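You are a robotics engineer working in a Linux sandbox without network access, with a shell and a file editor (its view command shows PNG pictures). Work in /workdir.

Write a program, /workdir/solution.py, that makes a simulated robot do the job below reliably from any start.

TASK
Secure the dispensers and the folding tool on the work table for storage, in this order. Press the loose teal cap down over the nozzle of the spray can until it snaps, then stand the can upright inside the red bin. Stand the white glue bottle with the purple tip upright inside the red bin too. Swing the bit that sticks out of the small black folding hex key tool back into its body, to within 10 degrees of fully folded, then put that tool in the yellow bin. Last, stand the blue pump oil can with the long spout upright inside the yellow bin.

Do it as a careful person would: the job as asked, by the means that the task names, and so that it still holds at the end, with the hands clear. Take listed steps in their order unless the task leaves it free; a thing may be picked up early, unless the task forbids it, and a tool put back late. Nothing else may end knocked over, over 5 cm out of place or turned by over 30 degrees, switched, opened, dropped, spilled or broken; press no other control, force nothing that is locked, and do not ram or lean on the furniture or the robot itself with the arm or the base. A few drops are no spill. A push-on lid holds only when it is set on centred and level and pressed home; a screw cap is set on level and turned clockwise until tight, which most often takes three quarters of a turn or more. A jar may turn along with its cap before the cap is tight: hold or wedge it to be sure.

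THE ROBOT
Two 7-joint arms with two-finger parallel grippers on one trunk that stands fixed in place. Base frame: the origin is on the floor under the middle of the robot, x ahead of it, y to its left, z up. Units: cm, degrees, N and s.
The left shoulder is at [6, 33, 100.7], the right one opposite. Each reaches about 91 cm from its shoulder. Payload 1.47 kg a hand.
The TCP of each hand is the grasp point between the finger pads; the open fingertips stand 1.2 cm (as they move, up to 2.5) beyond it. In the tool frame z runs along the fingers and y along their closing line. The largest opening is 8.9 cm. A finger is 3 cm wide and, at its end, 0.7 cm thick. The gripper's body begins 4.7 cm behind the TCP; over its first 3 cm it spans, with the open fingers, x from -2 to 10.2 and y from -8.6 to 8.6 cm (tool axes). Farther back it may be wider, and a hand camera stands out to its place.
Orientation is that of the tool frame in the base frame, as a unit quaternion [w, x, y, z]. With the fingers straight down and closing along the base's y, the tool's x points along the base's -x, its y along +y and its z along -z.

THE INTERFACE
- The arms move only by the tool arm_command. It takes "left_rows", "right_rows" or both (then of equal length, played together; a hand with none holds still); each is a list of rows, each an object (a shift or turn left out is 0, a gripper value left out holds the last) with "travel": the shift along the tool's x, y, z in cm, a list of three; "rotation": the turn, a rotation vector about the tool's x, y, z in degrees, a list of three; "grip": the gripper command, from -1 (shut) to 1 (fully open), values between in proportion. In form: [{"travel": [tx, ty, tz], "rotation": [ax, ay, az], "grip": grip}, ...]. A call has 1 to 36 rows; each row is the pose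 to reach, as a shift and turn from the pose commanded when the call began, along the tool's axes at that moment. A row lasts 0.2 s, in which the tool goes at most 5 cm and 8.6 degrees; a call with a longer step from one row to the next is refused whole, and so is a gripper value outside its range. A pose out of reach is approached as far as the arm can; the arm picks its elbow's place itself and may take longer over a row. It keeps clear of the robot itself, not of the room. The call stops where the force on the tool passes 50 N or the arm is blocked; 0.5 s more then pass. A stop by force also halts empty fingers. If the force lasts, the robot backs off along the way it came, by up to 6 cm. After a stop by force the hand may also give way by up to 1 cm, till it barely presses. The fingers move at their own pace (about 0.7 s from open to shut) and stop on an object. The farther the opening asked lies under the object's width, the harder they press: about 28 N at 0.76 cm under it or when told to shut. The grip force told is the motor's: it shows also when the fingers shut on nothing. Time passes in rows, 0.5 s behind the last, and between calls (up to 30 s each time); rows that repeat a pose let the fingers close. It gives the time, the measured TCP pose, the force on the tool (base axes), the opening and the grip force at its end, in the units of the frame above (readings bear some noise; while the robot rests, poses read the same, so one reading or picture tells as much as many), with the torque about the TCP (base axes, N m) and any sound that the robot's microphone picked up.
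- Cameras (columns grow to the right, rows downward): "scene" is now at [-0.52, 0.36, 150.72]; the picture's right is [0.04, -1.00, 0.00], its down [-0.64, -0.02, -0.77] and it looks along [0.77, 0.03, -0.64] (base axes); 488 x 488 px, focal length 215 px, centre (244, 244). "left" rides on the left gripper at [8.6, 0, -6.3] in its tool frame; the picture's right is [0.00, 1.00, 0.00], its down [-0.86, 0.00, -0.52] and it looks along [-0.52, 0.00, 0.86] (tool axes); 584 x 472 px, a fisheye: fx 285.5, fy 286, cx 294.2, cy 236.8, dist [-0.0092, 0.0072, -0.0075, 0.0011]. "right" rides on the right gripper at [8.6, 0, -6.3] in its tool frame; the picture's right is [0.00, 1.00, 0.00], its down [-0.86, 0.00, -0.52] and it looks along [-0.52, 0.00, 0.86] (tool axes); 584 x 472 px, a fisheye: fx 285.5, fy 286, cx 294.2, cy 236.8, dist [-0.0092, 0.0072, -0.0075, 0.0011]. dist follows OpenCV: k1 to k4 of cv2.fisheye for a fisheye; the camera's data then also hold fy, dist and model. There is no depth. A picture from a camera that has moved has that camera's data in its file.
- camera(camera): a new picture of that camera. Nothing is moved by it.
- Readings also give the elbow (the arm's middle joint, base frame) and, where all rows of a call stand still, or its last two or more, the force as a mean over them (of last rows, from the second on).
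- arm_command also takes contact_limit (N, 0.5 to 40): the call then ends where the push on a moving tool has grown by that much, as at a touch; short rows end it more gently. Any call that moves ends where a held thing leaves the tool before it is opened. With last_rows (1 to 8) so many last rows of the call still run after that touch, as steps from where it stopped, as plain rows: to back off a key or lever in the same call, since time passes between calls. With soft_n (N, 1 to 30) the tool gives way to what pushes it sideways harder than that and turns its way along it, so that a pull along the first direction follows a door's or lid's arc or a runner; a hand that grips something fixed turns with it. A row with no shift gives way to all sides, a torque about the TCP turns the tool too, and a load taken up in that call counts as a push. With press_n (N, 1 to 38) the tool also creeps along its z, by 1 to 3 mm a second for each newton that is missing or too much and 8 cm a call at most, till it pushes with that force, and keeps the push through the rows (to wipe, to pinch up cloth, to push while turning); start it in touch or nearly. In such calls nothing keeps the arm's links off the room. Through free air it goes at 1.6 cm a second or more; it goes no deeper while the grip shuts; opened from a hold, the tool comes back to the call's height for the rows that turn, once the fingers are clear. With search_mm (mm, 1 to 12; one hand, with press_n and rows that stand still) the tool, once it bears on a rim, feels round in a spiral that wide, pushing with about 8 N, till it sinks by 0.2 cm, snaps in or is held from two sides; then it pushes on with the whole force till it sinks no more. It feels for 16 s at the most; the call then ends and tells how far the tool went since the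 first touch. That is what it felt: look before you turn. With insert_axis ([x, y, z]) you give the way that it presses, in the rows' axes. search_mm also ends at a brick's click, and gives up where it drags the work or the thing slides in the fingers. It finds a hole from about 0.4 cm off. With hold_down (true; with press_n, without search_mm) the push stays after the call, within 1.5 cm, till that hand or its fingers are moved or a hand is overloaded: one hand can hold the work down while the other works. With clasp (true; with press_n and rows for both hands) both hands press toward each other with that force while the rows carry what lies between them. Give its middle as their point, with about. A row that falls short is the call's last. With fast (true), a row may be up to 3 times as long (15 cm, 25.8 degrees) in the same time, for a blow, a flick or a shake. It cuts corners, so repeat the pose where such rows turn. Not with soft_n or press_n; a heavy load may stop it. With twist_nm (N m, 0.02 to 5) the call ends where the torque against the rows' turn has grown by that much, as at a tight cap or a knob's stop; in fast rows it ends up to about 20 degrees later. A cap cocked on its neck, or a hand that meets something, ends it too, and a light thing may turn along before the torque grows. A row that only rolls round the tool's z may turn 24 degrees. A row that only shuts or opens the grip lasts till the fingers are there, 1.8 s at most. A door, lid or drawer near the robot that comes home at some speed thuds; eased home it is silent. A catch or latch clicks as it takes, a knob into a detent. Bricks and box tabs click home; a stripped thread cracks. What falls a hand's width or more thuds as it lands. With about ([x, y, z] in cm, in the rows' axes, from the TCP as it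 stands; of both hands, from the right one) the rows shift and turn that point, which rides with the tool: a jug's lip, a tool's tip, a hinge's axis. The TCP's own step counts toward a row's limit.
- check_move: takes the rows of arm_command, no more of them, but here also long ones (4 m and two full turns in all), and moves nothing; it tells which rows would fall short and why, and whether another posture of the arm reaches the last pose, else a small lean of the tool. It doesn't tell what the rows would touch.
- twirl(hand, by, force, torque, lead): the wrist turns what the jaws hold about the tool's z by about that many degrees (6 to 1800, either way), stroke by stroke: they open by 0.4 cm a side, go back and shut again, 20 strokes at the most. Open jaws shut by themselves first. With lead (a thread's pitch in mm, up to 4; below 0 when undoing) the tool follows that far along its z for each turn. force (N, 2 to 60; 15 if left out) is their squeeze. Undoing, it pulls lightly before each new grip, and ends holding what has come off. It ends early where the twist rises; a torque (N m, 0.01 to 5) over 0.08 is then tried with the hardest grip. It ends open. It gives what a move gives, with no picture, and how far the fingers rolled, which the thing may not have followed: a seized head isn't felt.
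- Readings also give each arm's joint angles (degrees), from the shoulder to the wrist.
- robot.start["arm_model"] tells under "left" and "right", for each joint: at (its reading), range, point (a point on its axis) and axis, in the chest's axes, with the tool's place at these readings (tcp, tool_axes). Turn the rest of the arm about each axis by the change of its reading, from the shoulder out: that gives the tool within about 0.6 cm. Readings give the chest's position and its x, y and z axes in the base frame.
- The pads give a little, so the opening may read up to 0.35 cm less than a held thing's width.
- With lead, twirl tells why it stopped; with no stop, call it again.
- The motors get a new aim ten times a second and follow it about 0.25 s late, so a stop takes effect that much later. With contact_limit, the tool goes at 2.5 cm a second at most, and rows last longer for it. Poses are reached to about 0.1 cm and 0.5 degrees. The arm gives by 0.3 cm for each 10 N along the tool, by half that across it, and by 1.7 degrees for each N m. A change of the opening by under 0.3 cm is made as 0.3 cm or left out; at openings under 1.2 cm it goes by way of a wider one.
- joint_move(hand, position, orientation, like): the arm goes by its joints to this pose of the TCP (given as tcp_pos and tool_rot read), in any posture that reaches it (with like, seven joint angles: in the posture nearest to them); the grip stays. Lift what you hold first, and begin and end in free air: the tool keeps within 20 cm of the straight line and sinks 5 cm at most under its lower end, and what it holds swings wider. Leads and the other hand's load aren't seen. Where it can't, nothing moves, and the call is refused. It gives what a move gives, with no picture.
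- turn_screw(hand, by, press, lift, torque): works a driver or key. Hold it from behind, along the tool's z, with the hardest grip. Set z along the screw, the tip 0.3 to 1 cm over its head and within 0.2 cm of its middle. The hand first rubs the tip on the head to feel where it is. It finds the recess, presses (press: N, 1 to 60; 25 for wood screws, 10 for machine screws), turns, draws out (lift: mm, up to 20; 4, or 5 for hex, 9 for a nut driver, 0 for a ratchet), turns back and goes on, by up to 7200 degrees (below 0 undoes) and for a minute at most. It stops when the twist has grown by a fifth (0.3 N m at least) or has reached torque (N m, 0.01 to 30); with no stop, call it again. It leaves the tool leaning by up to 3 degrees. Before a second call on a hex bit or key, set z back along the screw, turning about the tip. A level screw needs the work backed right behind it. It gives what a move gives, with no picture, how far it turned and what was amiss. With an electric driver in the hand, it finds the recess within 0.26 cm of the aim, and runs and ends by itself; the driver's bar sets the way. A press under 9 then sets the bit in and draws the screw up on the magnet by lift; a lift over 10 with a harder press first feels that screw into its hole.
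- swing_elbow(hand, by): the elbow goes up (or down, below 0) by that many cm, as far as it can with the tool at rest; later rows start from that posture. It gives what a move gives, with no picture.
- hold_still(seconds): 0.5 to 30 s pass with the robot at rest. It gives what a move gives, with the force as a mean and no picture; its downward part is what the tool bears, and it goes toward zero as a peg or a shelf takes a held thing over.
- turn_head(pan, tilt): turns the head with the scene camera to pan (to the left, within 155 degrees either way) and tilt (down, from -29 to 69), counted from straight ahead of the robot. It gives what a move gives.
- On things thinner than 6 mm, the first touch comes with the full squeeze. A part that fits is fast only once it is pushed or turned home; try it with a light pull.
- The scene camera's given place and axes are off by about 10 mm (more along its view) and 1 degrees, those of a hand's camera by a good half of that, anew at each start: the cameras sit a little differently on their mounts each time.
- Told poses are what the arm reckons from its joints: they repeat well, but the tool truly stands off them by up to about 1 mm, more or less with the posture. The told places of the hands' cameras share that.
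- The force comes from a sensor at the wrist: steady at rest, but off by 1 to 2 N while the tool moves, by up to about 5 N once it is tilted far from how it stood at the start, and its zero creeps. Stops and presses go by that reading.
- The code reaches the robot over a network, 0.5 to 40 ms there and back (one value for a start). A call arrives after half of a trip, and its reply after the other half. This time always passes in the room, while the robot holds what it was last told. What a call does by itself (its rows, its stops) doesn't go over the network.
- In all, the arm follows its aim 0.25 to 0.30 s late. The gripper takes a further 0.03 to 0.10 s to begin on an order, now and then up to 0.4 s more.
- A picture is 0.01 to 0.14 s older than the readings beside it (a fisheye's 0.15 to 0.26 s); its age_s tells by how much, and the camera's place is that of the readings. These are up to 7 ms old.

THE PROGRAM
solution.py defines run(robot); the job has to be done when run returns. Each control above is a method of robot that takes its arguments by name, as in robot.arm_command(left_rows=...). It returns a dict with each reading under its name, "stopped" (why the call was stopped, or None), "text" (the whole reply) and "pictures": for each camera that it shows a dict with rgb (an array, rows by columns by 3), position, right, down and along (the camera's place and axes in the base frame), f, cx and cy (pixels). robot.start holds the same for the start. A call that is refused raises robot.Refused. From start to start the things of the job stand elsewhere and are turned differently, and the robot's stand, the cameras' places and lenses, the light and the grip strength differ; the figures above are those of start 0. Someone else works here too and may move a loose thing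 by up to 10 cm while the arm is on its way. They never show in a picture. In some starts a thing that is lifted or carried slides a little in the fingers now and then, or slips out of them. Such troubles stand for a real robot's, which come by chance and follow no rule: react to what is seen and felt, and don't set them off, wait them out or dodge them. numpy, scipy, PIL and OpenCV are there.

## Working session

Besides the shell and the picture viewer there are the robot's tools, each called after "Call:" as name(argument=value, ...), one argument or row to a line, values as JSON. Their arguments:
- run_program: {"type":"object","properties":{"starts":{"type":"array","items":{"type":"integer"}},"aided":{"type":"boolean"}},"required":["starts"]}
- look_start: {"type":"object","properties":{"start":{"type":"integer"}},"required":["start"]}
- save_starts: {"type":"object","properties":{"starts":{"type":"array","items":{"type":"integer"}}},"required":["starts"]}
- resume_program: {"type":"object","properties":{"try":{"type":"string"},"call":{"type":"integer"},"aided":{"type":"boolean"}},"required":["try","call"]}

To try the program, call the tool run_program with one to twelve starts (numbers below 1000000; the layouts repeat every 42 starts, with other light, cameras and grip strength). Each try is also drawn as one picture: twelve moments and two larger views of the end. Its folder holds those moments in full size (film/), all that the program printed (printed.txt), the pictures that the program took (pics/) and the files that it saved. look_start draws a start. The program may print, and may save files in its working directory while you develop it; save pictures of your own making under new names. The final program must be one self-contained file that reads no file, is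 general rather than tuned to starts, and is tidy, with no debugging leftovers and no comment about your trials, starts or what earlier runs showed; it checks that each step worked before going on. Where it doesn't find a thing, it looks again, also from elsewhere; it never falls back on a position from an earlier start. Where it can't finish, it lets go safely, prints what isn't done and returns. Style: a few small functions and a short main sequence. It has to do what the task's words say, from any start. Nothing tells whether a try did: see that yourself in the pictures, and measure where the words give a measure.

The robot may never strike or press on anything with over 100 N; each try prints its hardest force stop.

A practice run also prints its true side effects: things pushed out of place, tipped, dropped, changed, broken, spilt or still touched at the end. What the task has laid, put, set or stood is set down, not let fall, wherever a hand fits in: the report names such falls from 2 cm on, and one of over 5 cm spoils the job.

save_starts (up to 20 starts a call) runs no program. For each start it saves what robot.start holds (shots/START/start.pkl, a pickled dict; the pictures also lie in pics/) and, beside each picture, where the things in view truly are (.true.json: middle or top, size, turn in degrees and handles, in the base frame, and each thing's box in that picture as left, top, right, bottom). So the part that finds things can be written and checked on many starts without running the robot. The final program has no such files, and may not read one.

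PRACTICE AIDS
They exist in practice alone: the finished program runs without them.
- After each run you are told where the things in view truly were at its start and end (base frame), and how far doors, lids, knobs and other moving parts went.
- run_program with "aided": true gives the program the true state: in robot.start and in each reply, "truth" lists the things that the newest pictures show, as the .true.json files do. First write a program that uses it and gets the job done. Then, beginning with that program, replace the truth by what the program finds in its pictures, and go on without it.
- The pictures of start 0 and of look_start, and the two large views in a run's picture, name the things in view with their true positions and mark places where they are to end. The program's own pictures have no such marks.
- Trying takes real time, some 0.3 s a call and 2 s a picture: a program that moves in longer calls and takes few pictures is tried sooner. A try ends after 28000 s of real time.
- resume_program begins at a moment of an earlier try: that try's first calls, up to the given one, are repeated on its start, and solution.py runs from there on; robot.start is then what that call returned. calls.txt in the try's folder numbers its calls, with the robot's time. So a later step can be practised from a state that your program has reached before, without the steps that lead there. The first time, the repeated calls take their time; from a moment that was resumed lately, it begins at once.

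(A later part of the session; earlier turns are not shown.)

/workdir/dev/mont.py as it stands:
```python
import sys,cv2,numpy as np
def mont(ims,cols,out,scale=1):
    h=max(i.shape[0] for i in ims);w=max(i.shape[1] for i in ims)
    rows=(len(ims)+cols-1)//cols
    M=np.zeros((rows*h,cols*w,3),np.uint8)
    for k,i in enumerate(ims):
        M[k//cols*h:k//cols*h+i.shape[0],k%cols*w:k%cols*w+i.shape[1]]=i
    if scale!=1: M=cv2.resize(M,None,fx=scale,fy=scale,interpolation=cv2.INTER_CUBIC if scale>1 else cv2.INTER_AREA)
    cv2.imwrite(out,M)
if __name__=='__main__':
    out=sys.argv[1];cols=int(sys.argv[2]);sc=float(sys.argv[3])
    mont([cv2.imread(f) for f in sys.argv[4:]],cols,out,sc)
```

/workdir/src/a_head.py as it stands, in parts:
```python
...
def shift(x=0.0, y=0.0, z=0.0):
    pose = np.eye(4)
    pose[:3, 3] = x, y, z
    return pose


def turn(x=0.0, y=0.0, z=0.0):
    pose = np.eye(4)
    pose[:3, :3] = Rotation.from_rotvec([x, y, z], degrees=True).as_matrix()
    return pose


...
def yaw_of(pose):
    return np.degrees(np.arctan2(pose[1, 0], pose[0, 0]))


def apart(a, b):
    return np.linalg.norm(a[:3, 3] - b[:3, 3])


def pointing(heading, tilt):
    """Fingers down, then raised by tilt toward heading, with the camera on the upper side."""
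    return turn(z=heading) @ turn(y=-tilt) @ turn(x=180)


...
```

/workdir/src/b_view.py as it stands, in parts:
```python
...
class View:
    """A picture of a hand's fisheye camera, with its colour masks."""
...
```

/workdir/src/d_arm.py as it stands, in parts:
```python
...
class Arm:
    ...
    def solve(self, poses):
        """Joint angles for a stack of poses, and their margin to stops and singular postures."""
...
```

```bash
cd /workdir; ls; ls src dev; cat src/a_head.py src/b_view.py
```

```text
dev
pics
runs
shots
solution.py
src
start0
dev:
__pycache__
base.py
cal.py
colstat.py
m.png
mont.py
rect.py
summ.py
t_find.py
t_oil.py

src:
a_head.py
b_view.py
c_hand.py
d_arm.py
"""Cap the spray can, fold the hex key tool and put four things away in two bins.

Lengths are in cm, angles in degrees; a pose is a 4 x 4 matrix in the base frame.
"""
import itertools

import cv2
import numpy as np
from scipy.optimize import least_squares
from scipy.spatial import ConvexHull
from scipy.spatial.transform import Rotation


class Trouble(Exception):
    """A step did not work."""


# ---------------------------------------------------------------- geometry

def shift(x=0.0, y=0.0, z=0.0):
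    pose = np.eye(4)
    pose[:3, 3] = x, y, z
    return pose


def turn(x=0.0, y=0.0, z=0.0):
    pose = np.eye(4)
    pose[:3, :3] = Rotation.from_rotvec([x, y, z], degrees=True).as_matrix()
    return pose


def place(pose, points):
    """Points given in the frame of a pose (or of a stack of poses), in the outer frame."""
    return np.asarray(points) @ np.swapaxes(pose[..., :3, :3], -1, -2) + pose[..., None, :3, 3]


def yaw_of(pose):
    return np.degrees(np.arctan2(pose[1, 0], pose[0, 0]))


def apart(a, b):
    return np.linalg.norm(a[:3, 3] - b[:3, 3])


def pointing(heading, tilt):
    """Fingers down, then raised by tilt toward heading, with the camera on the upper side."""
    return turn(z=heading) @ turn(y=-tilt) @ turn(x=180)


def lathe(*profile):
    """Points of a round body, from (radius, height) pairs."""
    angles = np.radians(np.arange(0, 360, 7.5))
    return np.array([(r * np.cos(a), r * np.sin(a), z) for r, z in profile for a in angles])


def block(*levels):
    """Corners of a box, from (half length, half width, height) triples."""
    return np.array([(a * i, b * j, z) for a, b, z in levels for i in (-1, 1) for j in (-1, 1)])


# ---------------------------------------------------------------- what things look like
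# A thing's frame lies in the middle of its foot. Its x points to a bin's low front, to the
# hex tool's hinge and to the oil can's handle.

HUES = {'red': (-14, 7, .55), 'wood': (7, 27, .33), 'brass': (27, 55, .3), 'yellow': (33, 55, .5),
        'teal': (155, 198, .25), 'blue': (208, 240, .28), 'purple': (255, 310, .28)}
CAP_SEAT = 11.8     # height of the cap's lower edge once it has snapped on
BIN_FLOOR = 0.4
HINGE = np.array([3.35, 0.0, 1.1])
SPOUT = np.array([(-1, 0, 14.7), (-2, 0, 16.1), (-4, 0, 17.4), (-6, 0, 17.9), (-8, 0, 18.2),
                  (-10, 0, 18.2), (-11.8, 0, 18.2)])
BIN = block((11.4, 7.1, 0), (11.7, 7.4, 12.5))
CAP = lathe((3.28, 0), (3.2, 4.35), (3.0, 4.6))

# Convex parts, each with its colour.
OUTLINES = {
    'cap': [('teal', CAP)],
    'can': [('pale', lathe((3.3, .2), (3.3, 11.8), (2.7, 13.3), (1.6, 14.6)))],
    'capped can': [('pale', lathe((3.3, .2), (3.3, CAP_SEAT))), ('teal', CAP + [0, 0, CAP_SEAT])],
    'glue': [('purple', lathe((1.5, 12.7), (1.5, 14.7)))],
    'tool': [('grey', block((4.05, 1.85, .2), (4.05, 1.85, 2.0)))],
    'oil can': [('blue', lathe((3.9, .2), (3.9, 7), (2, 9.3))),
                ('brass', lathe((1.95, 9.4), (1.95, 11.1)))],
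    'red bin': [('red', BIN)],
    'yellow bin': [('yellow', BIN)],
}
# Level cuts (colour, height, half length, half width); a cut as long as it is wide is round.
CUTS = {
    'cap': [('teal', .5, 3.2, 3.2), ('teal', 4.3, 3.2, 3.2)],
    'can': [('pale', 3, 3.2, 3.2), ('pale', 7, 3.2, 3.2), ('pale', 11, 3.2, 3.2), ('pale', 14, 2, 2)],
    'capped can': [('pale', 5, 3.2, 3.2), ('teal', 12.3, 3.2, 3.2), ('teal', 16, 3.2, 3.2)],
    'glue': [('purple', 13, 1.5, 1.5), ('purple', 14.6, 1.5, 1.5)],
    'tool': [('grey', 1.2, 4.1, 2), ('dark', 1.2, 4.1, 2)],
    'oil can': [('blue', 1, 3.8, 3.8), ('blue', 6.5, 3.8, 3.8)],
    'red bin': [('red', 1, 11.4, 7.1), ('red', 11.5, 11.7, 7.4)],
    'yellow bin': [('yellow', 1, 11.4, 7.1), ('yellow', 11.5, 11.7, 7.4)],
}


# ---------------------------------------------------------------- pictures

class View:
    """A picture of a hand's fisheye camera, with its colour masks."""

    def __init__(self, picture, mount, opening):
        self.picture = picture
        self.focal = np.array([picture['f'], picture['fy']])
        self.centre = np.array([picture['cx'], picture['cy']])
        axes = np.column_stack([picture[key] for key in ('right', 'down', 'along')])
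        self.told = shift(*picture['position'])
        self.told[:3, :3] = Rotation.from_matrix(axes).as_matrix()
        self.remount(mount)
        self.rgb = cv2.GaussianBlur(picture['rgb'].astype(np.float32) / 255, (0, 0), .7)
        self.seen = self.unhidden(opening)
        self.masks = self.colours()

    def remount(self, mount):
        """Correct the told camera pose by the mount's error (a shift and a turn)."""
        self.pose = self.told @ shift(*mount[:3]) @ turn(*mount[3:])
        self.origin = self.pose[:3, 3]

    def bend(self, angle):
        return angle * np.polyval([*self.picture['dist'][::-1], 1], angle ** 2)

    def lens(self, local):
        radius = np.hypot(local[..., 0], local[..., 1]) + 1e-9
        angle = np.minimum(np.arctan2(radius, local[..., 2]), 1.5)
        return local[..., :2] * (self.bend(angle) / radius)[..., None] * self.focal + self.centre - .5

    def project(self, points):
        return self.lens((points - self.origin) @ self.pose[:3, :3])

    def rays(self, pixels):
        flat = (pixels + .5 - self.centre) / self.focal
        radius = np.linalg.norm(flat, axis=-1, keepdims=True) + 1e-9
        angles = np.linspace(0, 1.5, 600)
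        angle = np.interp(radius, self.bend(angles), angles)
        return np.concatenate([flat / radius * np.sin(angle), np.cos(angle)], -1) @ self.pose[:3, :3].T

    def unhidden(self, opening):
        """Where the picture shows neither the lens's rim nor the hand itself."""
        rows, columns = self.rgb.shape[:2]
        seen = np.zeros((rows, columns), np.float32)
        cv2.circle(seen, tuple(int(c) for c in self.centre), 290, 1, -1)
        seen[int(.87 * rows):] = 0
        camera = shift(8.65, 0, -6.3) @ turn(y=-31.2) @ turn(z=90)
        for part in hand_parts(opening)[:6]:
            pixels = self.lens(place(np.linalg.inv(camera), part)).astype(np.int32)
            cv2.fillConvexPoly(seen, cv2.convexHull(pixels), 0)
        return cv2.erode(seen, np.ones((19, 29), np.uint8))

    def colours(self):
        hue, saturation, value = cv2.split(cv2.cvtColor(self.rgb, cv2.COLOR_RGB2HSV))
        hue = (hue + 40) % 360 - 40
        masks = {name: (hue > low) & (hue <= high) & (saturation > least) & (value > .06)
                 for name, (low, high, least) in HUES.items()}
        level = np.median(value[masks['wood']]) if masks['wood'].any() else .4
        masks['grey'] = (saturation < .33) | (value < .3 * level)
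        masks['dark'] = (saturation < .42) & (value < .7 * level)
        masks['pale'] = (saturation < .33) & (value > .75 * level)
        return {name: mask * self.seen for name, mask in masks.items()}


def sample(image, pixels):
    pixels = pixels.astype(np.float32)
    return cv2.remap(image, pixels[..., 0], pixels[..., 1], cv2.INTER_LINEAR)


def share(views, colour, points):
    """For a 2-D array of points: in what share of the views each has this colour."""
    hits, seen = 0, .2
    for view in views:
        pixels = view.project(points)
        hits = hits + sample(view.masks[colour], pixels)
        seen = seen + sample(view.seen, pixels)
    return hits / seen


def matches(views):
    """Pairs of views with the pixels that show the same spots."""
    sift = cv2.SIFT_create(2500, contrastThreshold=.015, enable_precise_upscale=True)
    features = []
    for view in views:
        grey = cv2.createCLAHE(3, (6, 6)).apply(cv2.cvtColor(view.picture['rgb'], cv2.COLOR_RGB2GRAY))
        keys, marks = sift.detectAndCompute(grey, view.seen.astype(np.uint8))
        features.append((view, np.array([key.pt for key in keys]), marks))
    for (a, at_a, marks_a), (b, at_b, marks_b) in itertools.combinations(features, 2):
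        good = [(m.queryIdx, m.trainIdx) for m, n in cv2.BFMatcher().knnMatch(marks_a, marks_b, k=2)
                if m.distance < .75 * n.distance]
        if len(good) > 5:
            i, j = np.transpose(good)
            _, miss, far = triangulate(a, b, at_a[i], at_b[j])
            keep = (abs(miss) < 12) & (far > 12) & (far < 150)
            yield a, b, at_a[i[keep]], at_b[j[keep]]


def triangulate(a, b, pixels_a, pixels_b):
    """Where rays meet, by how many pixels they miss each other, and how far away."""
    ray_a, ray_b, base = a.rays(pixels_a), b.rays(pixels_b), b.origin - a.origin
    normal = np.cross(ray_a, ray_b)
    square = (normal ** 2).sum(1) + 1e-9
    far_a = (np.cross(base, ray_b) * normal).sum(1) / square
    far_b = (np.cross(base, ray_a) * normal).sum(1) / square
    points = (a.origin + ray_a * far_a[:, None] + b.origin + ray_b * far_b[:, None]) / 2
    miss = normal @ base / np.sqrt(square) / np.hypot(far_a, far_b) * a.focal[0]
    return points, miss, np.minimum(far_a, far_b)


def calibrate(views):
    """The mount's error that makes one camera's views agree, and the spots they then show."""
    pairs = list(matches(views))

    def misses(mount):
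        for view in views:
            view.remount(mount)
        return np.concatenate([triangulate(*pair)[1] for pair in pairs] + [mount / 2])

    mount = np.zeros(6)
    for scale in (2, .5):
        mount = least_squares(misses, mount, loss='cauchy', f_scale=scale).x
    agree = abs(misses(mount)[:-6]) < 1
    return mount, np.vstack([triangulate(*pair)[0] for pair in pairs])[agree]


def table_height(points):
    counts, edges = np.histogram(points[:, 2], np.arange(40, 100, .5))
    height = edges[np.argmax(np.convolve(counts, [1, 1, 1], 'same'))] + .25
    for band in (1, .4):
        height = np.median(points[abs(points[:, 2] - height) < band, 2])
    return height


# ---------------------------------------------------------------- finding things

def stencil(length, width, yaw, cell):
    """A filter that takes the mean of a cut's rim from the mean of its inside."""
    half = int((np.hypot(length, width) + 2) / cell)
    x, y = np.mgrid[-half:half + 1, -half:half + 1] * cell
    c, s = np.cos(np.radians(yaw)), np.sin(np.radians(yaw))
    along, across = abs(c * x + s * y) - length, abs(c * y - s * x) - width
    out = np.hypot(x, y) - width if length == width else np.maximum(along, across)
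    inside, rim = out < 0, (out > .3) & (out < 1.8)
    ends, sides = rim & (along > across), rim & (along <= across)
    return inside / inside.sum() - (ends / ends.sum() + sides / sides.sum()) / 2


def search(name, views, height, area):
    """The upright pose in an area (x from, x to, y from, y to) that suits the views best."""
    cell = .8 if 'bin' in name else .4
    x, y = np.meshgrid(np.arange(*area[:2], cell), np.arange(*area[2:], cell), indexing='ij')
    cuts = [(share(views, colour, np.dstack([x, y, 0 * x + height + z])), length, width)
            for colour, z, length, width in CUTS[name]]
    yaws = [0] if cuts[0][1] == cuts[0][2] else range(0, 180, 6)
    scores = np.array([np.mean([cv2.filter2D(cut, -1, stencil(length, width, yaw, cell),
                                             borderType=cv2.BORDER_REPLICATE)
                                for cut, length, width in cuts], 0) for yaw in yaws])
    k, i, j = np.unravel_index(np.argmax(scores), scores.shape)
    return shift(x[i, j], y[i, j], height) @ turn(z=yaws[k]), scores[k, i, j]


def contour(view, pose, points):
    """Evenly spread points of a convex part's outline, in the thing's own frame."""
    local = place(pose, points) - view.origin
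    axes = np.linalg.svd(local.mean(0)[None])[2]
    flat = local @ axes.T
    corners = points[ConvexHull(flat[:, 1:] / flat[:, :1]).vertices]
    corners = np.vstack([corners, corners[:1]])
    run = np.r_[0, np.cumsum(np.linalg.norm(np.diff(corners, axis=0), axis=1))]
    return np.column_stack([np.interp(np.linspace(0, run[-1], 90, endpoint=False), run, column)
                            for column in corners.T])


def edges(view, pose, colour, points, window):
    """Outline points, their normals in the picture and the colour's edge near each of them."""
    rim = contour(view, pose, points)
    pixels = view.project(place(pose, rim))
    normals = (np.roll(pixels, 1, 0) - np.roll(pixels, -1, 0))[:, ::-1] * [1, -1]
    normals /= np.linalg.norm(normals, axis=1, keepdims=True) + 1e-9
    normals *= np.sign(((pixels - pixels.mean(0)) * normals).sum())
    steps = np.arange(-window - 3, window + 3.1, .5)
    lines = pixels[:, None] + steps[:, None] * normals[:, None]
    rgb, mask = sample(view.rgb, lines), sample(view.masks[colour], lines)
    contrast = np.linalg.norm(rgb[:, 8:-4] - rgb[:, 4:-8], axis=2)
    border = np.clip(mask[:, :-12] - mask[:, 12:], 0, 1)
    best = np.argmax(contrast * (border + .1) * np.exp(-.5 * (steps[6:-6] / window) ** 2), axis=1)
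    each = np.arange(len(rim))
    seen = sample(view.seen, lines).min(1) > .5
    keep = seen & (border[each, best] > .5)
    return rim[keep], normals[keep], lines[each, best + 6][keep], seen.sum()


def fit(name, pose, views, free, windows=(10, 6, 3, 2)):
    """Move a pose along its free axes (0-2 shifts, 3-5 turns) onto the edges in the views.

    Gives the pose and the share of the visible outline that lies on an edge.
    """
    def moved(values):
        step = np.zeros(6)
        step[list(free)] = values
        return pose @ shift(*step[:3]) @ turn(*step[3:] * 10)

    def misses(values):
        trial = moved(values)
        return np.concatenate([((view.project(place(trial, rim)) - edge) * normals).sum(1)
                               for view, rim, normals, edge, _ in found] + [values])

    for window in windows:
        found = [(view, *edges(view, pose, colour, points, window))
                 for view in views for colour, points in OUTLINES[name]]
        result = least_squares(misses, np.zeros(len(free)), loss='cauchy', f_scale=window / 3)
        pose = moved(result.x)
    return pose, (abs(result.fun[:-len(free)]) < 2).sum() / (sum(part[-1] for part in found) + 20)
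```

```bash
cd /workdir; cat src/c_hand.py src/d_arm.py; cat dev/base.py; cat solution.py; cat dev/t_find.py
```

```text
def finger_reach(opening):
    """How far the fingertips stand beyond the TCP; they swing out as they shut."""
    return np.sqrt(5.5 ** 2 - (opening / 2 - .9) ** 2) - 3.0


def hand_parts(opening):
    """The hand as convex parts of eight corners each, in the tool frame; the fingers come first."""
    def level(x0, x1, y0, y1, z):
        return [(x0, y0, z), (x0, y1, z), (x1, y0, z), (x1, y1, z)]

    pad, tip, knee = opening / 2, finger_reach(opening), 5.6 + opening / 3
    finger = [level(-1.5, 1.5, pad, pad + .75, tip) + level(-1.5, 1.5, pad, pad + 1.6, tip - 1.6),
              level(-1.5, 1.5, pad, pad + 1.6, tip - 1.6) + level(-1.5, 1.5, pad, pad + 1.8, tip - 5),
              level(-1.2, 1.2, pad, pad + 1.8, tip - 5) + level(-1.2, 1.2, 2, knee, tip - 7.8)]
    body = [level(-2, 2, -5, 5, -4.7) + level(-3.7, 3.7, -5.3, 5.3, -9),
            level(-3.7, 3.7, -5.3, 5.3, -9) + level(-3.7, 3.7, -4.4, 4.4, -15),
            level(-1.2, 1.2, -knee, knee, tip - 7.8) + level(-1.2, 1.2, -5, 5, -9.5),
            level(-5.6, -3, -2, 2, -7.3) + level(-5.6, -3, -2, 2, -12),
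            level(7, 10.3, -1.8, 1.8, -4.7) + level(7, 11.2, -1.8, 1.8, -9.3),
            level(7, 8, -.6, .6, -9) + level(3, 4, -.6, .6, -12.5),
            level(-4.5, 4.5, -4.5, 4.5, -15) + level(-5.5, 5.5, -5.5, 5.5, -28)]
    return np.concatenate([finger, np.array(finger) * [1, -1, 1], body])


def hand_points(opening):
    """Points on the edges of the hand's parts, close enough together to test for collisions."""
    parts = hand_parts(opening)
    pairs = [(i, j) for i, j in itertools.combinations(range(8), 2) if i ^ j in (1, 2, 4)]
    lines = [np.linspace(part[i], part[j], 2 + int(np.linalg.norm(part[i] - part[j]) / 1.3))
             for part in parts for i, j in pairs]
    return np.unique(np.vstack(lines).round(1), axis=0)


class Arm:
    """The kinematics of one arm, held with its elbow up."""

    def __init__(self, start, hand):
        model = start['arm_model'][hand]
        chest, tool = shift(*start['chest position']), shift(*model['tcp'])
        chest[:3, :3] = np.transpose(start['chest axes'])
        tool[:3, :3] = Rotation.from_matrix(np.transpose(model['tool_axes'])).as_matrix()
        self.at, self.tool = np.array(model['at']), chest @ tool
        self.points = place(chest, model['point'])
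        self.axes = np.array(model['axis']) @ chest[:3, :3].T

    def azimuth(self, pose):
        offset = pose[..., :3, 3] - self.points[0]
        return np.degrees(np.arctan2(offset[..., 1], offset[..., 0]))

    def forward(self, joints):
        """Tool poses and Jacobians for a stack of joint angles."""
        pose, points, axes = np.tile(np.eye(4), (len(joints), 1, 1)), [], []
        for point, axis, angles in zip(self.points, self.axes, (joints - self.at).T):
            points.append(place(pose, [point])[:, 0])
            axes.append(pose[:, :3, :3] @ axis)
            step = np.tile(np.eye(4), (len(joints), 1, 1))
            step[:, :3, :3] = Rotation.from_rotvec(np.outer(angles, axis), degrees=True).as_matrix()
            step[:, :3, 3] = point - step[:, :3, :3] @ point
            pose = pose @ step
        pose = pose @ self.tool
        swing = np.cross(axes, pose[:, :3, 3] - np.array(points)) / 30
        return pose, np.concatenate([swing, axes], 2).transpose(1, 2, 0)

    def solve(self, poses):
        """Joint angles for a stack of poses, and their margin to stops and singular postures."""
        joints = np.tile([0., 20, 0, 100, 0, 70, 0], (len(poses), 1))
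        joints[:, 0] = self.azimuth(poses) * self.axes[0, 2]
        for _ in range(24):
            now, jacobian = self.forward(joints)
            jacobian[:, :, 2] = 0
            twist = Rotation.from_matrix(poses[:, :3, :3] @ now[:, :3, :3].transpose(0, 2, 1))
            error = np.c_[(poses - now)[:, :3, 3] / 30, twist.as_rotvec()]
            normal = jacobian.transpose(0, 2, 1) @ jacobian + 1e-3 * np.eye(7)
            step = np.linalg.solve(normal, jacobian.transpose(0, 2, 1) @ error[..., None])[..., 0]
            joints += np.degrees(step) / np.maximum(1, 2.5 * abs(step).max(1, keepdims=True))
        joints = (joints + 180) % 360 - 180
        j = joints.T
        margin = np.min([j[1] + 70, j[3] - 30, 160 - j[3], 110 - abs(j[4]), j[5] - 10, 150 - j[5],
                         172 - abs(j[6])], 0)
        return joints, np.where(np.linalg.norm(error, axis=1) < .005, margin, -99)
import numpy as np, cv2, pickle
from scipy.spatial.transform import Rotation as Rot
def unit(v):
    v=np.asarray(v,float); return v/np.linalg.norm(v)
def frame(heading,tilt=0.0,roll=0.0):
    """fingers down, leaning forward by tilt toward heading"""
    D=np.diag([-1.,1,-1])
    return Rot.from_euler('z',heading,degrees=True).as_matrix()@Rot.from_euler('y',-tilt,degrees=True).as_matrix()@D@Rot.from_euler('z',roll,degrees=True).as_matrix()
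class Bot:
    def __init__(s,robot):
        s.r=robot; s.last=robot.start; s.log=[]; s.truth={}
        s.note(robot.start)
    def note(s,o):
        if 'left_tcp_pos' in o: s.last=o
        for t in o.get('truth',[]) or []:
            s.truth[t['name']]=t
        return o
    def pose(s,h):
        q=s.last[h+'_tool_rot']
        return np.array(s.last[h+'_tcp_pos']),Rot.from_quat([q[1],q[2],q[3],q[0]]).as_matrix()
    def rows(s,h,p,R,step=4.0,turn=7.0,grip=None):
        p0,R0=s.pose(h)
        t=R0.T@(np.asarray(p,float)-p0); rv=Rot.from_matrix(R0.T@R).as_rotvec(degrees=True)
        n=int(max(1,np.ceil(np.linalg.norm(t)/step),np.ceil(np.linalg.norm(rv)/turn)))
        rows=[dict(travel=(t*k/n).tolist(),rotation=(rv*k/n).tolist()) for k in range(1,n+1)]
        if grip is not None: rows[0]['grip']=grip
        return rows
    def move(s,h,p,R=None,step=4.0,turn=7.0,grip=None,**kw):
        if R is None: R=s.pose(h)[1]
        while True:
            rows=s.rows(h,p,R,step,turn,grip)
            o=s.note(s.r.arm_command(**{h+'_rows':rows[:36]},**kw))
            if o['stopped']: print('STOP',h,o['stopped'])
            if len(rows)<=36 or o['stopped']: break
        e=np.linalg.norm(s.pose(h)[0]-p)
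        if e>0.5 and not o['stopped']: print('short',h,round(e,2),o['text'][:300])
        return o
    def grip(s,h,g):
        return s.note(s.r.arm_command(**{h+'_rows':[dict(grip=g)]}))
    def pic(s,c):
        o=s.note(s.r.camera(camera=c)); return o['pictures'][c]
def rotm(a,th):
    x,y,z=a; K=np.array([[0,-z,y],[z,0,-x],[-y,x,0]])
    return np.eye(3)+np.sin(th)*K+(1-np.cos(th))*K@K
class Arm:
    def __init__(s,start,h):
        m=start['arm_model'][h]
        s.at=np.array(m['at']); s.lim=np.array(m['range'])
        C=np.array(start['chest axes']).T; c=np.array(start['chest position'])
        s.pt=np.array(m['point'])@C.T+c; s.ax=np.array([unit(a) for a in np.array(m['axis'])@C.T])
        s.p=C@m['tcp']+c; s.R=Rot.from_matrix(C@np.array(m['tool_axes']).T).as_matrix()
    def fk(s,q):
        R=np.eye(3);t=np.zeros(3);P=[];A=[]
        for i in range(7):
            P.append(R@s.pt[i]+t);A.append(R@s.ax[i])
            r=rotm(s.ax[i],np.radians(q[i]-s.at[i]))
            t=t+R@(s.pt[i]-r@s.pt[i]);R=R@r
        return R@s.p+t,R@s.R,np.array(P),np.array(A)
    def ik(s,p,R,q0,pull=0.0,it=60):
        q=np.array(q0,float)
        for k in range(it):
            pp,RR,P,A=s.fk(q)
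            e=np.r_[(p-pp)/30,Rot.from_matrix(R@RR.T).as_rotvec()]
            J=np.vstack([np.cross(A,pp-P).T/30,A.T])
            Ji=J.T@np.linalg.inv(J@J.T+1e-3*np.eye(6))
            d=Ji@e
            if k<it-15: d+=(np.eye(7)-Ji@J)@np.radians(q0-q)*pull
            d*=min(1,0.4/max(1e-9,np.abs(d).max()))
            q=np.clip(q+np.degrees(d),s.lim[:,0]+3,s.lim[:,1]-3)
        return q,np.linalg.norm(e[:3])*30+np.degrees(np.linalg.norm(e[3:]))*.3
def quat(R):
    q=Rot.from_matrix(R).as_quat(); return [q[3],q[0],q[1],q[2]]
NOM=np.array([0,20,0,100,0,70,0.])
def jmove(b,h,p,R):
    a=Arm(b.r.start,h)
    q,e=a.ik(np.array(p,float),R,NOM,0.3)
    o=b.note(b.r.joint_move(hand=h,position=list(map(float,p)),orientation=quat(R),like=q.tolist()))
    if o['stopped'] or e>.1 or np.abs(q-o[h+'_joint angles']).max()>8: print('jm',h,np.round(q),round(e,2),o[h+'_joint angles'],o['stopped'],o['time_s'])
    return o
def lookpose(target,heading,tilt,dist,roll=180):
    R=frame(heading,tilt,roll)
    cam=np.array(target,float)-dist*(R@np.array([-.52,0,.86]))
    return cam-R@np.array([8.6,0,-6.3]),R
def ok(b,h,p,R):
    a=Arm(b.r.start,h); q,e=a.ik(np.array(p,float),R,NOM,0.3)
    return e<0.05 and 20<q[3]<148 and q[1]>-50
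def shot(b,h,tag,store):
    b.note(b.r.hold_still(seconds=0.5)); p=b.pic(h); p=dict(p); p['other']=b.pose('left' if h=='right' else 'right'); p['w']=(b.last['left_grip_width'],b.last['right_grip_width']); p['tcp']=b.pose(h); p['tag']=tag; p['hand']=h; p['q']=b.last[h+'_joint angles']; p['truth']=dict(b.truth)
    store.append(p); return p
import sys,os; sys.path.insert(0,'/workdir/dev')
from base import *
def run(robot):
    b=Bot(robot); S=[]; AT=[]
    for h,sg in (('left',1),('right',-1)):
        p,R=b.pose(h); b.move(h,[p[0],p[1],max(p[2],112)])
        jmove(b,h,[48,sg*33,112],frame(0,25,180))
    for h,sg in (('left',1),('right',-1)):
        for p,hd,t in [([54,12,107],-45,15),([58,14,106],-30,50),([62,28,106],45,10),([56,44,107],35,42),([48,33,112],0,25)]:
            jmove(b,h,np.array(p)*[1,sg,1],frame(hd*sg,t,180)); shot(b,h,'cal',S)
            AT+=b.last.get('truth',[])
    pickle.dump((S,AT),open('S.pkl','wb'))
import sys,pickle,time,json
exec(open('src/a_head.py').read()+open('src/b_view.py').read()+open('src/c_hand.py').read())
np.set_printoptions(precision=2,suppress=True,linewidth=150)
def truthpose(AT):
    T={}
    for t in AT:
        if 'centre' not in t or 'yaw' not in t: continue
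        c=t['centre']; P=shift(c[0],c[1],71.5)@turn(z=t['yaw']); n=t['name']
        if n=='parts bin': T['yellow bin' if c[1]>20 else 'red bin']=P@turn(z=-90)
        if n=='lid': T['cap']=P
        if n=='contact cleaner can': T['can']=P
        if n=='glue bottle': T['glue']=P
        if n=='oil can': T['oil can']=P@shift(2.9)
        if n=='folding hex key tool': T['tool']=P@turn(z=90)
    return T
if __name__=='__main__':
  for s in [0,8,17,26,27,30]:
    S,AT=pickle.load(open(f'runs/009_start{s}/S.pkl','rb')); T=truthpose(AT)
    t0=time.time(); V=[];P=[]
    for h in ('left','right'):
        vs=[View(x,np.zeros(6),8.9) for x in S if x['hand']==h]
        m,p=calibrate(vs); V+=vs; P.append(p)
    z=table_height(np.vstack(P)); print('start',s,'z',round(z,2),round(time.time()-t0,1)); t0=time.time()
    for n in ('cap','can','glue','tool','oil can','red bin','yellow bin'):
        p,sc=search(n,V,z,(15,105,-75,70))
        q,g=fit(n,p,V,(0,1,5) if n=='tool' or 'bin' in n else (0,1))
        dy=(yaw_of(q)-yaw_of(T[n])+90)%180-90 if n=='tool' or 'bin' in n else 0
        print(f'   {n:11s} sc {sc:.2f} coarse',(p-T[n])[:2,3],'fine',(q-T[n])[:2,3],f'{dy:.1f} g {g:.2f}')
    print(round(time.time()-t0,1))
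  v=V[3]; im=(v.rgb[...,::-1]*255*(.5+.5*v.seen[...,None])).astype(np.uint8); cv2.imwrite('dev/m.png',im)
```

View /workdir/start0/pics/000_scene.png

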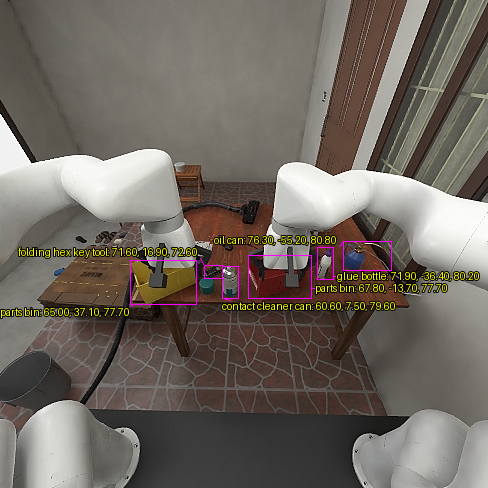

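```bash
cd /workdir; python dev/mont.py dev/m.png 2 1.0 runs/004_start13/pics/005_left.png runs/004_start13/pics/008_left.png; cat > dev/lay.py <<'E'
import json,glob,sys
sys.path.insert(0,'dev')
exec(open('src/a_head.py').read())
def truthpose(AT):
    T={}
    for t in AT:
        if 'centre' not in t or 'yaw' not in t: continue
        c=t['centre']; P=shift(c[0],c[1],71.5)@turn(z=t['yaw']); n=t['name']
        if n=='parts bin': T['yellow bin' if c[1]>20 else 'red bin']=P@turn(z=-90)
        if n=='lid': T['cap']=P
        if n=='contact cleaner can': T['can']=P
        if n=='glue bottle': T['glue']=P
        if n=='oil can': T['oil can']=P@shift(2.9)
        if n=='folding hex key tool': T['tool']=P@turn(z=90)
    return T
def truth(s):
    AT=[]
    for f in glob.glob(f'shots/{s}/**/*.true.json',recursive=True):
        d=json.load(open(f)); AT+=d if isinstance(d,list) else d.get('things',[])
    return AT
if __name__=='__main__':
  for s in range(32):
    T=truthpose(truth(s))
    print(s,' '.join(f"{n[:3]}({T[n][0,3]:.0f},{T[n][1,3]:.0f}"+(f",{yaw_of(T[n]):.0f})" if n not in('cap','can') else ')') for n in ('cap','can','tool','yellow bin','red bin','glue','oil can') if n in T))
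E
python dev/lay.py; ls shots/0 shots/0/pics; cat shots/0/pics/*scene*.true.json | head -c 3000
```

```text
0 can(61,8) too(72,17,125) yel(65,37,123) red(68,-14,109) glu(72,-36,-20) oil(79,-54,32)
1 cap(52,18) can(52,4) too(65,11,67) yel(56,39,33) red(56,-14,8) glu(50,-36,-84) oil(52,-52,89)
2 cap(57,23) can(56,13) too(68,21,-64) yel(60,39,-162) red(63,-3,-179) glu(56,-26,2) oil(54,-55,-86)
3 can(54,13) too(71,14,-32) yel(58,44,-67) red(61,-8,73) glu(66,-28,-102) oil(63,-48,-8)
4 can(70,24) too(54,18,-59) yel(63,48,-52) red(65,-3,-82) glu(67,-24,168) oil(56,-53,-131)
5 cap(57,23) can(72,22) too(57,13,-63) yel(61,40,-93) red(62,-4,-19) glu(61,-30,142) oil(69,-56,-16)
6 cap(37,33) can(52,28) too(46,19,174) yel(39,52,13) red(43,-1,-4) glu(40,-19,150) oil(58,-45,-175)
7 cap(62,23) can(60,14) too(71,20,-99) yel(65,40,85) glu(61,-30,-170) oil(82,-47,-166)
8 can(60,10) too(70,15,-104) yel(67,42,122) glu(68,-27,155) oil(64,-59,-104)
9 cap(52,23) can(51,13) too(66,17,-103) yel(56,45,-90) red(58,-10,90) glu(60,-27,-22) oil(59,-50,71)
10 can(60,7) too(72,18,45) yel(64,39,-123) red(65,-9,-8) glu(59,-37,79) oil(73,-30,100)
11 cap(57,18) can(53,6) too(69,6,-45) yel(64,39,-123) red(62,-11,11) glu(54,-33,-119) oil(58,-64,-66)
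12 cap(57,23) can(54,14) too(68,12,142) yel(62,41,-4) red(63,-14,175) glu(57,-32,138) oil(62,-58,-44)
13 cap(37,23) can(40,8) too(48,20,110) yel(42,43,-56) red(41,-11,165) glu(48,-28,142) oil(60,-54,-38)
14 can(67,21) too(72,10,100) yel(66,44,-74) red(61,-9,27) glu(60,-27,-165) oil(80,-55,66)
15 cap(57,23) can(63,11) too(72,16,61) yel(64,46,-85) red(60,-6,30) glu(54,-30,25) oil(66,-60,-73)
16 can(59,4) too(68,13,92) yel(60,42,-14) red(58,-15,90) glu(54,-32,175) oil(50,-57,-167)
17 cap(32,28) can(43,27) too(70,20,58) yel(36,49,-86) red(33,2,-85) glu(35,-26,-48) oil(39,-43,161)
18 cap(42,28) can(53,24) too(59,12,88) yel(53,50,78) red(45,-2,102) glu(38,-28,-151) oil(62,-48,177)
19 cap(47,33) can(48,19) too(60,24,28) yel(48,51,-90) red(53,0,90) glu(52,-18,98) oil(71,-45,1)
20 can(68,25) too(66,15,180) yel(61,46,-5) red(56,-5,-60) glu(47,-26,-115) oil(52,-50,-78)
21 can(73,19) too(69,9,109) yel(68,46,92) glu(72,-32,163) oil(76,-48,74)
22 cap(57,23) can(60,6) too(70,28,7) yel(62,46,-22) glu(72,-32,11) oil(64,-48,8)
23 cap(57,23) can(58,10) too(69,13,131) yel(59,42,1) glu(54,-32,112) oil(82,-42,9)
24 cap(57,18) can(55,2) too(71,12,60) yel(63,36,10) glu(66,-35,-174) oil(54,-40,101)
25 cap(57,18) can(55,3) too(68,7,-17) yel(60,36,-105) glu(68,-34,131) oil(75,-54,-34)
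26 cap(62,28) can(58,7) too(77,19,87) yel(68,45,6) glu(58,-21,86) oil(83,-43,142)
27 cap(32,28) can(32,14) too(43,22,173) yel(37,47,-107) red(35,-6,-158) glu(48,-23,-1) oil(41,-53,-17)
28 cap(52,28) can(50,20) too(62,22,103) yel(54,49,-87) red(56,0,34) glu(63,-24,-89) oil(59,-36,-13)
29 cap(52,23) can(51,7) too(66,19,-124) yel(52,46,-102) red(56,-11,162) glu(68,-29,-89) oil(52,-35,114)
30 cap(32,28) can(43,27) too(40,17,-161) yel(36,51,171) red(36,-4,28) glu(38,-21,141) oil(59,-52,1)
31 cap(57,23) can(71,21) too(69,13,7) yel(63,42,-157) glu(52,-45,-87) oil(75,-51,-57)
shots/0:
pics
start.pkl

shots/0/pics:
000_left.json
000_left.png
000_left.true.json
000_right.json
000_right.png
000_right.true.json
000_scene.json
000_scene.png
000_scene.true.json
{"time_s": 0.0, "things": [{"name": "contact cleaner can", "centre": [60.6, 7.5, 79.6], "size": [6.6, 6.6, 16.2], "yaw": -45.0, "tilt": 0, "foot_top_z": [71.5, 87.6], "box": [222, 266, 238, 298]}, {"name": "glue bottle", "centre": [71.9, -36.4, 80.2], "size": [6.6, 4.2, 17.5], "yaw": -20.0, "tilt": 0, "foot_top_z": [71.5, 89.0], "box": [317, 247, 333, 279]}, {"name": "folding hex key tool", "centre": [71.6, 16.9, 72.6], "size": [4.1, 8.2, 2.2], "yaw": 35.0, "tilt": 1, "foot_top_z": [71.4, 73.8], "box": [204, 265, 222, 278]}, {"name": "parts bin", "centre": [65.0, 37.1, 77.7], "size": [15.0, 23.5, 12.5], "yaw": -147.0, "tilt": 0, "foot_top_z": [71.5, 84.0], "handles": [[58.7, 46.7, 78.0]], "box": [130, 260, 196, 304]}, {"name": "oil can", "centre": [76.3, -55.2, 80.8], "size": [18.6, 7.8, 18.6], "yaw": 32.0, "tilt": 0, "foot_top_z": [71.5, 90.1], "handles": [[84.0, -50.4, 77.5]], "box": [343, 241, 391, 270]}, {"name": "parts bin", "centre": [67.8, -13.7, 77.7], "size": [15.0, 23.5, 12.5], "yaw": -161.0, "tilt": 0, "foot_top_z":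 [71.5, 84.0], "handles": [[64.1, -2.9, 78.0]], "box": [248, 255, 311, 298]}]}
```

View /workdir/dev/m.png

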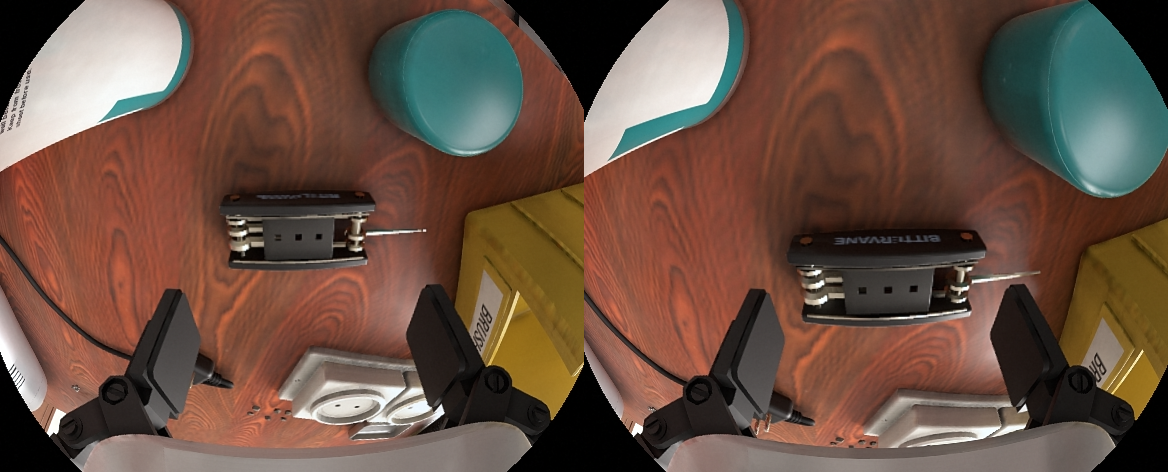

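```bash
cd /workdir; cat > src/e_rig.py <<'E'


# ---------------------------------------------------------------- moving

def between(a, b, fractions):
    """Poses on the straight way from a to b."""
    twist = Rotation.from_matrix(a[:3, :3].T @ b[:3, :3]).as_rotvec(degrees=True)
    return [shift(*(b - a)[:3, 3] * f) @ a @ turn(*twist * f) for f in fractions]


def angle(a, b):
    return np.degrees(Rotation.from_matrix(a[:3, :3].T @ b[:3, :3]).magnitude())


def path(poses, step):
    """Poses along the straight ways between poses, at most step cm and 1.7 step degrees apart."""
    dense = []
    for a, b in zip(poses, poses[1:]):
        count = int(max(apart(a, b), angle(a, b) / 1.7) / step) + 1
        dense += between(a, b, np.arange(1, count + 1) / count)
    return dense


class Hand:
    """One arm with its gripper and its camera."""

    def __init__(self, robot, side):
        self.robot, self.side, self.arm = robot, side, Arm(robot.start, side)
        self.mount = np.zeros(6)
        self.read(robot.start)

    def read(self, reply):
        w, *xyz = reply[self.side + '_tool_rot']
        self.pose = shift(*reply[self.side + '_tcp_pos'])
        self.pose[:3, :3] = Rotation.from_quat([*xyz, w]).as_matrix()
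        self.opening, self.reply = reply[self.side + '_grip_width'], reply
        self.force = np.array(reply[self.side + '_ft_force'])
        return reply['stopped']

    def command(self, rows, **options):
        return self.read(self.robot.arm_command(**{self.side + '_rows': rows}, **options))

    def glide(self, *poses, step=4.0, **options):
        """Go along straight ways through the poses; gives the reason if the arm was stopped."""
        dense = path([self.pose, *poses], step)
        for first in range(0, len(dense), 36):
            steps = np.linalg.inv(self.pose) @ dense[first:first + 36]
            twists = Rotation.from_matrix(steps[:, :3, :3]).as_rotvec(degrees=True)
            stopped = self.command([{'travel': pose[:3, 3].tolist(), 'rotation': twist.tolist()}
                                    for pose, twist in zip(steps, twists)], **options)
            if stopped:
                return stopped

    def swing(self, pose):
        """Go by the joints to a pose in free air."""
        *xyz, w = Rotation.from_matrix(pose[:3, :3]).as_quat()
        return self.read(self.robot.joint_move(
            hand=self.side, position=pose[:3, 3].tolist(), orientation=[w, *xyz],
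            like=self.arm.solve(pose[None])[0][0].tolist()))

    def grip(self, opening):
        self.command([{'grip': float(np.clip(opening / 8.89 * 2 - 1, -1, 1))}])

    def rest(self):
        self.read(self.robot.hold_still(seconds=.5))

    def look(self):
        self.rest()
        return View(self.robot.camera(camera=self.side)['pictures'][self.side], self.mount, self.opening)
E
cat > dev/x.py <<'E'
# experiment harness: loads the source pieces
import glob,pickle,sys,time
for _f in sorted(glob.glob('/workdir/src/*.py')): exec(compile(open(_f).read(),_f,'exec'))
np.set_printoptions(precision=2,suppress=True,linewidth=150)
sys.path.insert(0,'/workdir/dev')
def truthpose(AT):
    T={}
    for t in AT:
        if 'centre' not in t or 'yaw' not in t: continue
        c=t['centre']; P=shift(c[0],c[1],t['foot_top_z'][0])@turn(z=t['yaw']); n=t['name']
        if n=='parts bin': T['yellow bin' if c[1]>20 else 'red bin']=P@turn(z=-90)
        if n=='lid': T['cap']=P
        if n=='contact cleaner can': T['can']=P
        if n=='glue bottle': T['glue']=P
        if n=='oil can': T['oil can']=P@shift(2.9)
        if n=='folding hex key tool': T['tool']=P@turn(z=90)
    return T
def say(h,tag=''):
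    r=h.reply; print(tag,h.side,h.pose[:3,3],'F',h.force,'w',h.opening,'gf',r[h.side+'_grip_force'],'q',np.round(r[h.side+'_joint angles']),r['stopped'],[l for l in r['text'].split('\n') if 'ound' in l or 'lick' in l])
def at(p,R):
    return shift(*p)@R
E
cat > solution.py <<'E'
exec(open('/workdir/dev/x.py').read())
def run(robot):
    L,R=Hand(robot,'left'),Hand(robot,'right'); AT=list(robot.start.get('truth',[]))
    for h,sg in ((L,1),(R,-1)):
        h.glide(shift(z=max(0,112-h.pose[2,3]))@h.pose)
        h.swing(shift(45,sg*33,112)@pointing(0,15)); say(h)
        h.rest(); AT+=robot.camera(camera=h.side).get('truth',[])+h.reply.get('truth',[])
    h.rest(); AT+=h.reply.get('truth',[])
    T=truthpose(AT); print({k:v[:3,3] for k,v in T.items()})
    cap,can=T['cap'][:3,3],T['can'][:3,3]
    O=pointing(-90,0)
    g=at(cap+[0,0,3.2],O)
    L.swing(shift(z=24)@g); say(L); L.look()
    L.glide(shift(z=7)@g); L.look()
    L.glide(g,contact_limit=6); say(L,'down')
    L.grip(0); say(L,'grip'); L.look()
    L.glide(shift(z=20)@g); say(L,'up'); L.look()
    t=at(can+[0,0,3.2+11.8],O)
    L.glide(shift(z=8)@t); L.look()
    L.glide(shift(z=-.5)@t,contact_limit=4,step=.3); say(L,'touch'); print(L.reply['text']); L.look()
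    L.glide(shift(z=-1.5)@t,contact_limit=25,step=.15); say(L,'press'); print(L.reply['text']); L.look()
    L.glide(shift(z=5)@t); say(L,'pull'); L.look()
    L.glide(shift(z=-1)@t,contact_limit=4,step=.3); say(L,'set')
    L.grip(9); L.glide(shift(z=10)@t); L.look()
E
```

```text
(no output)
```

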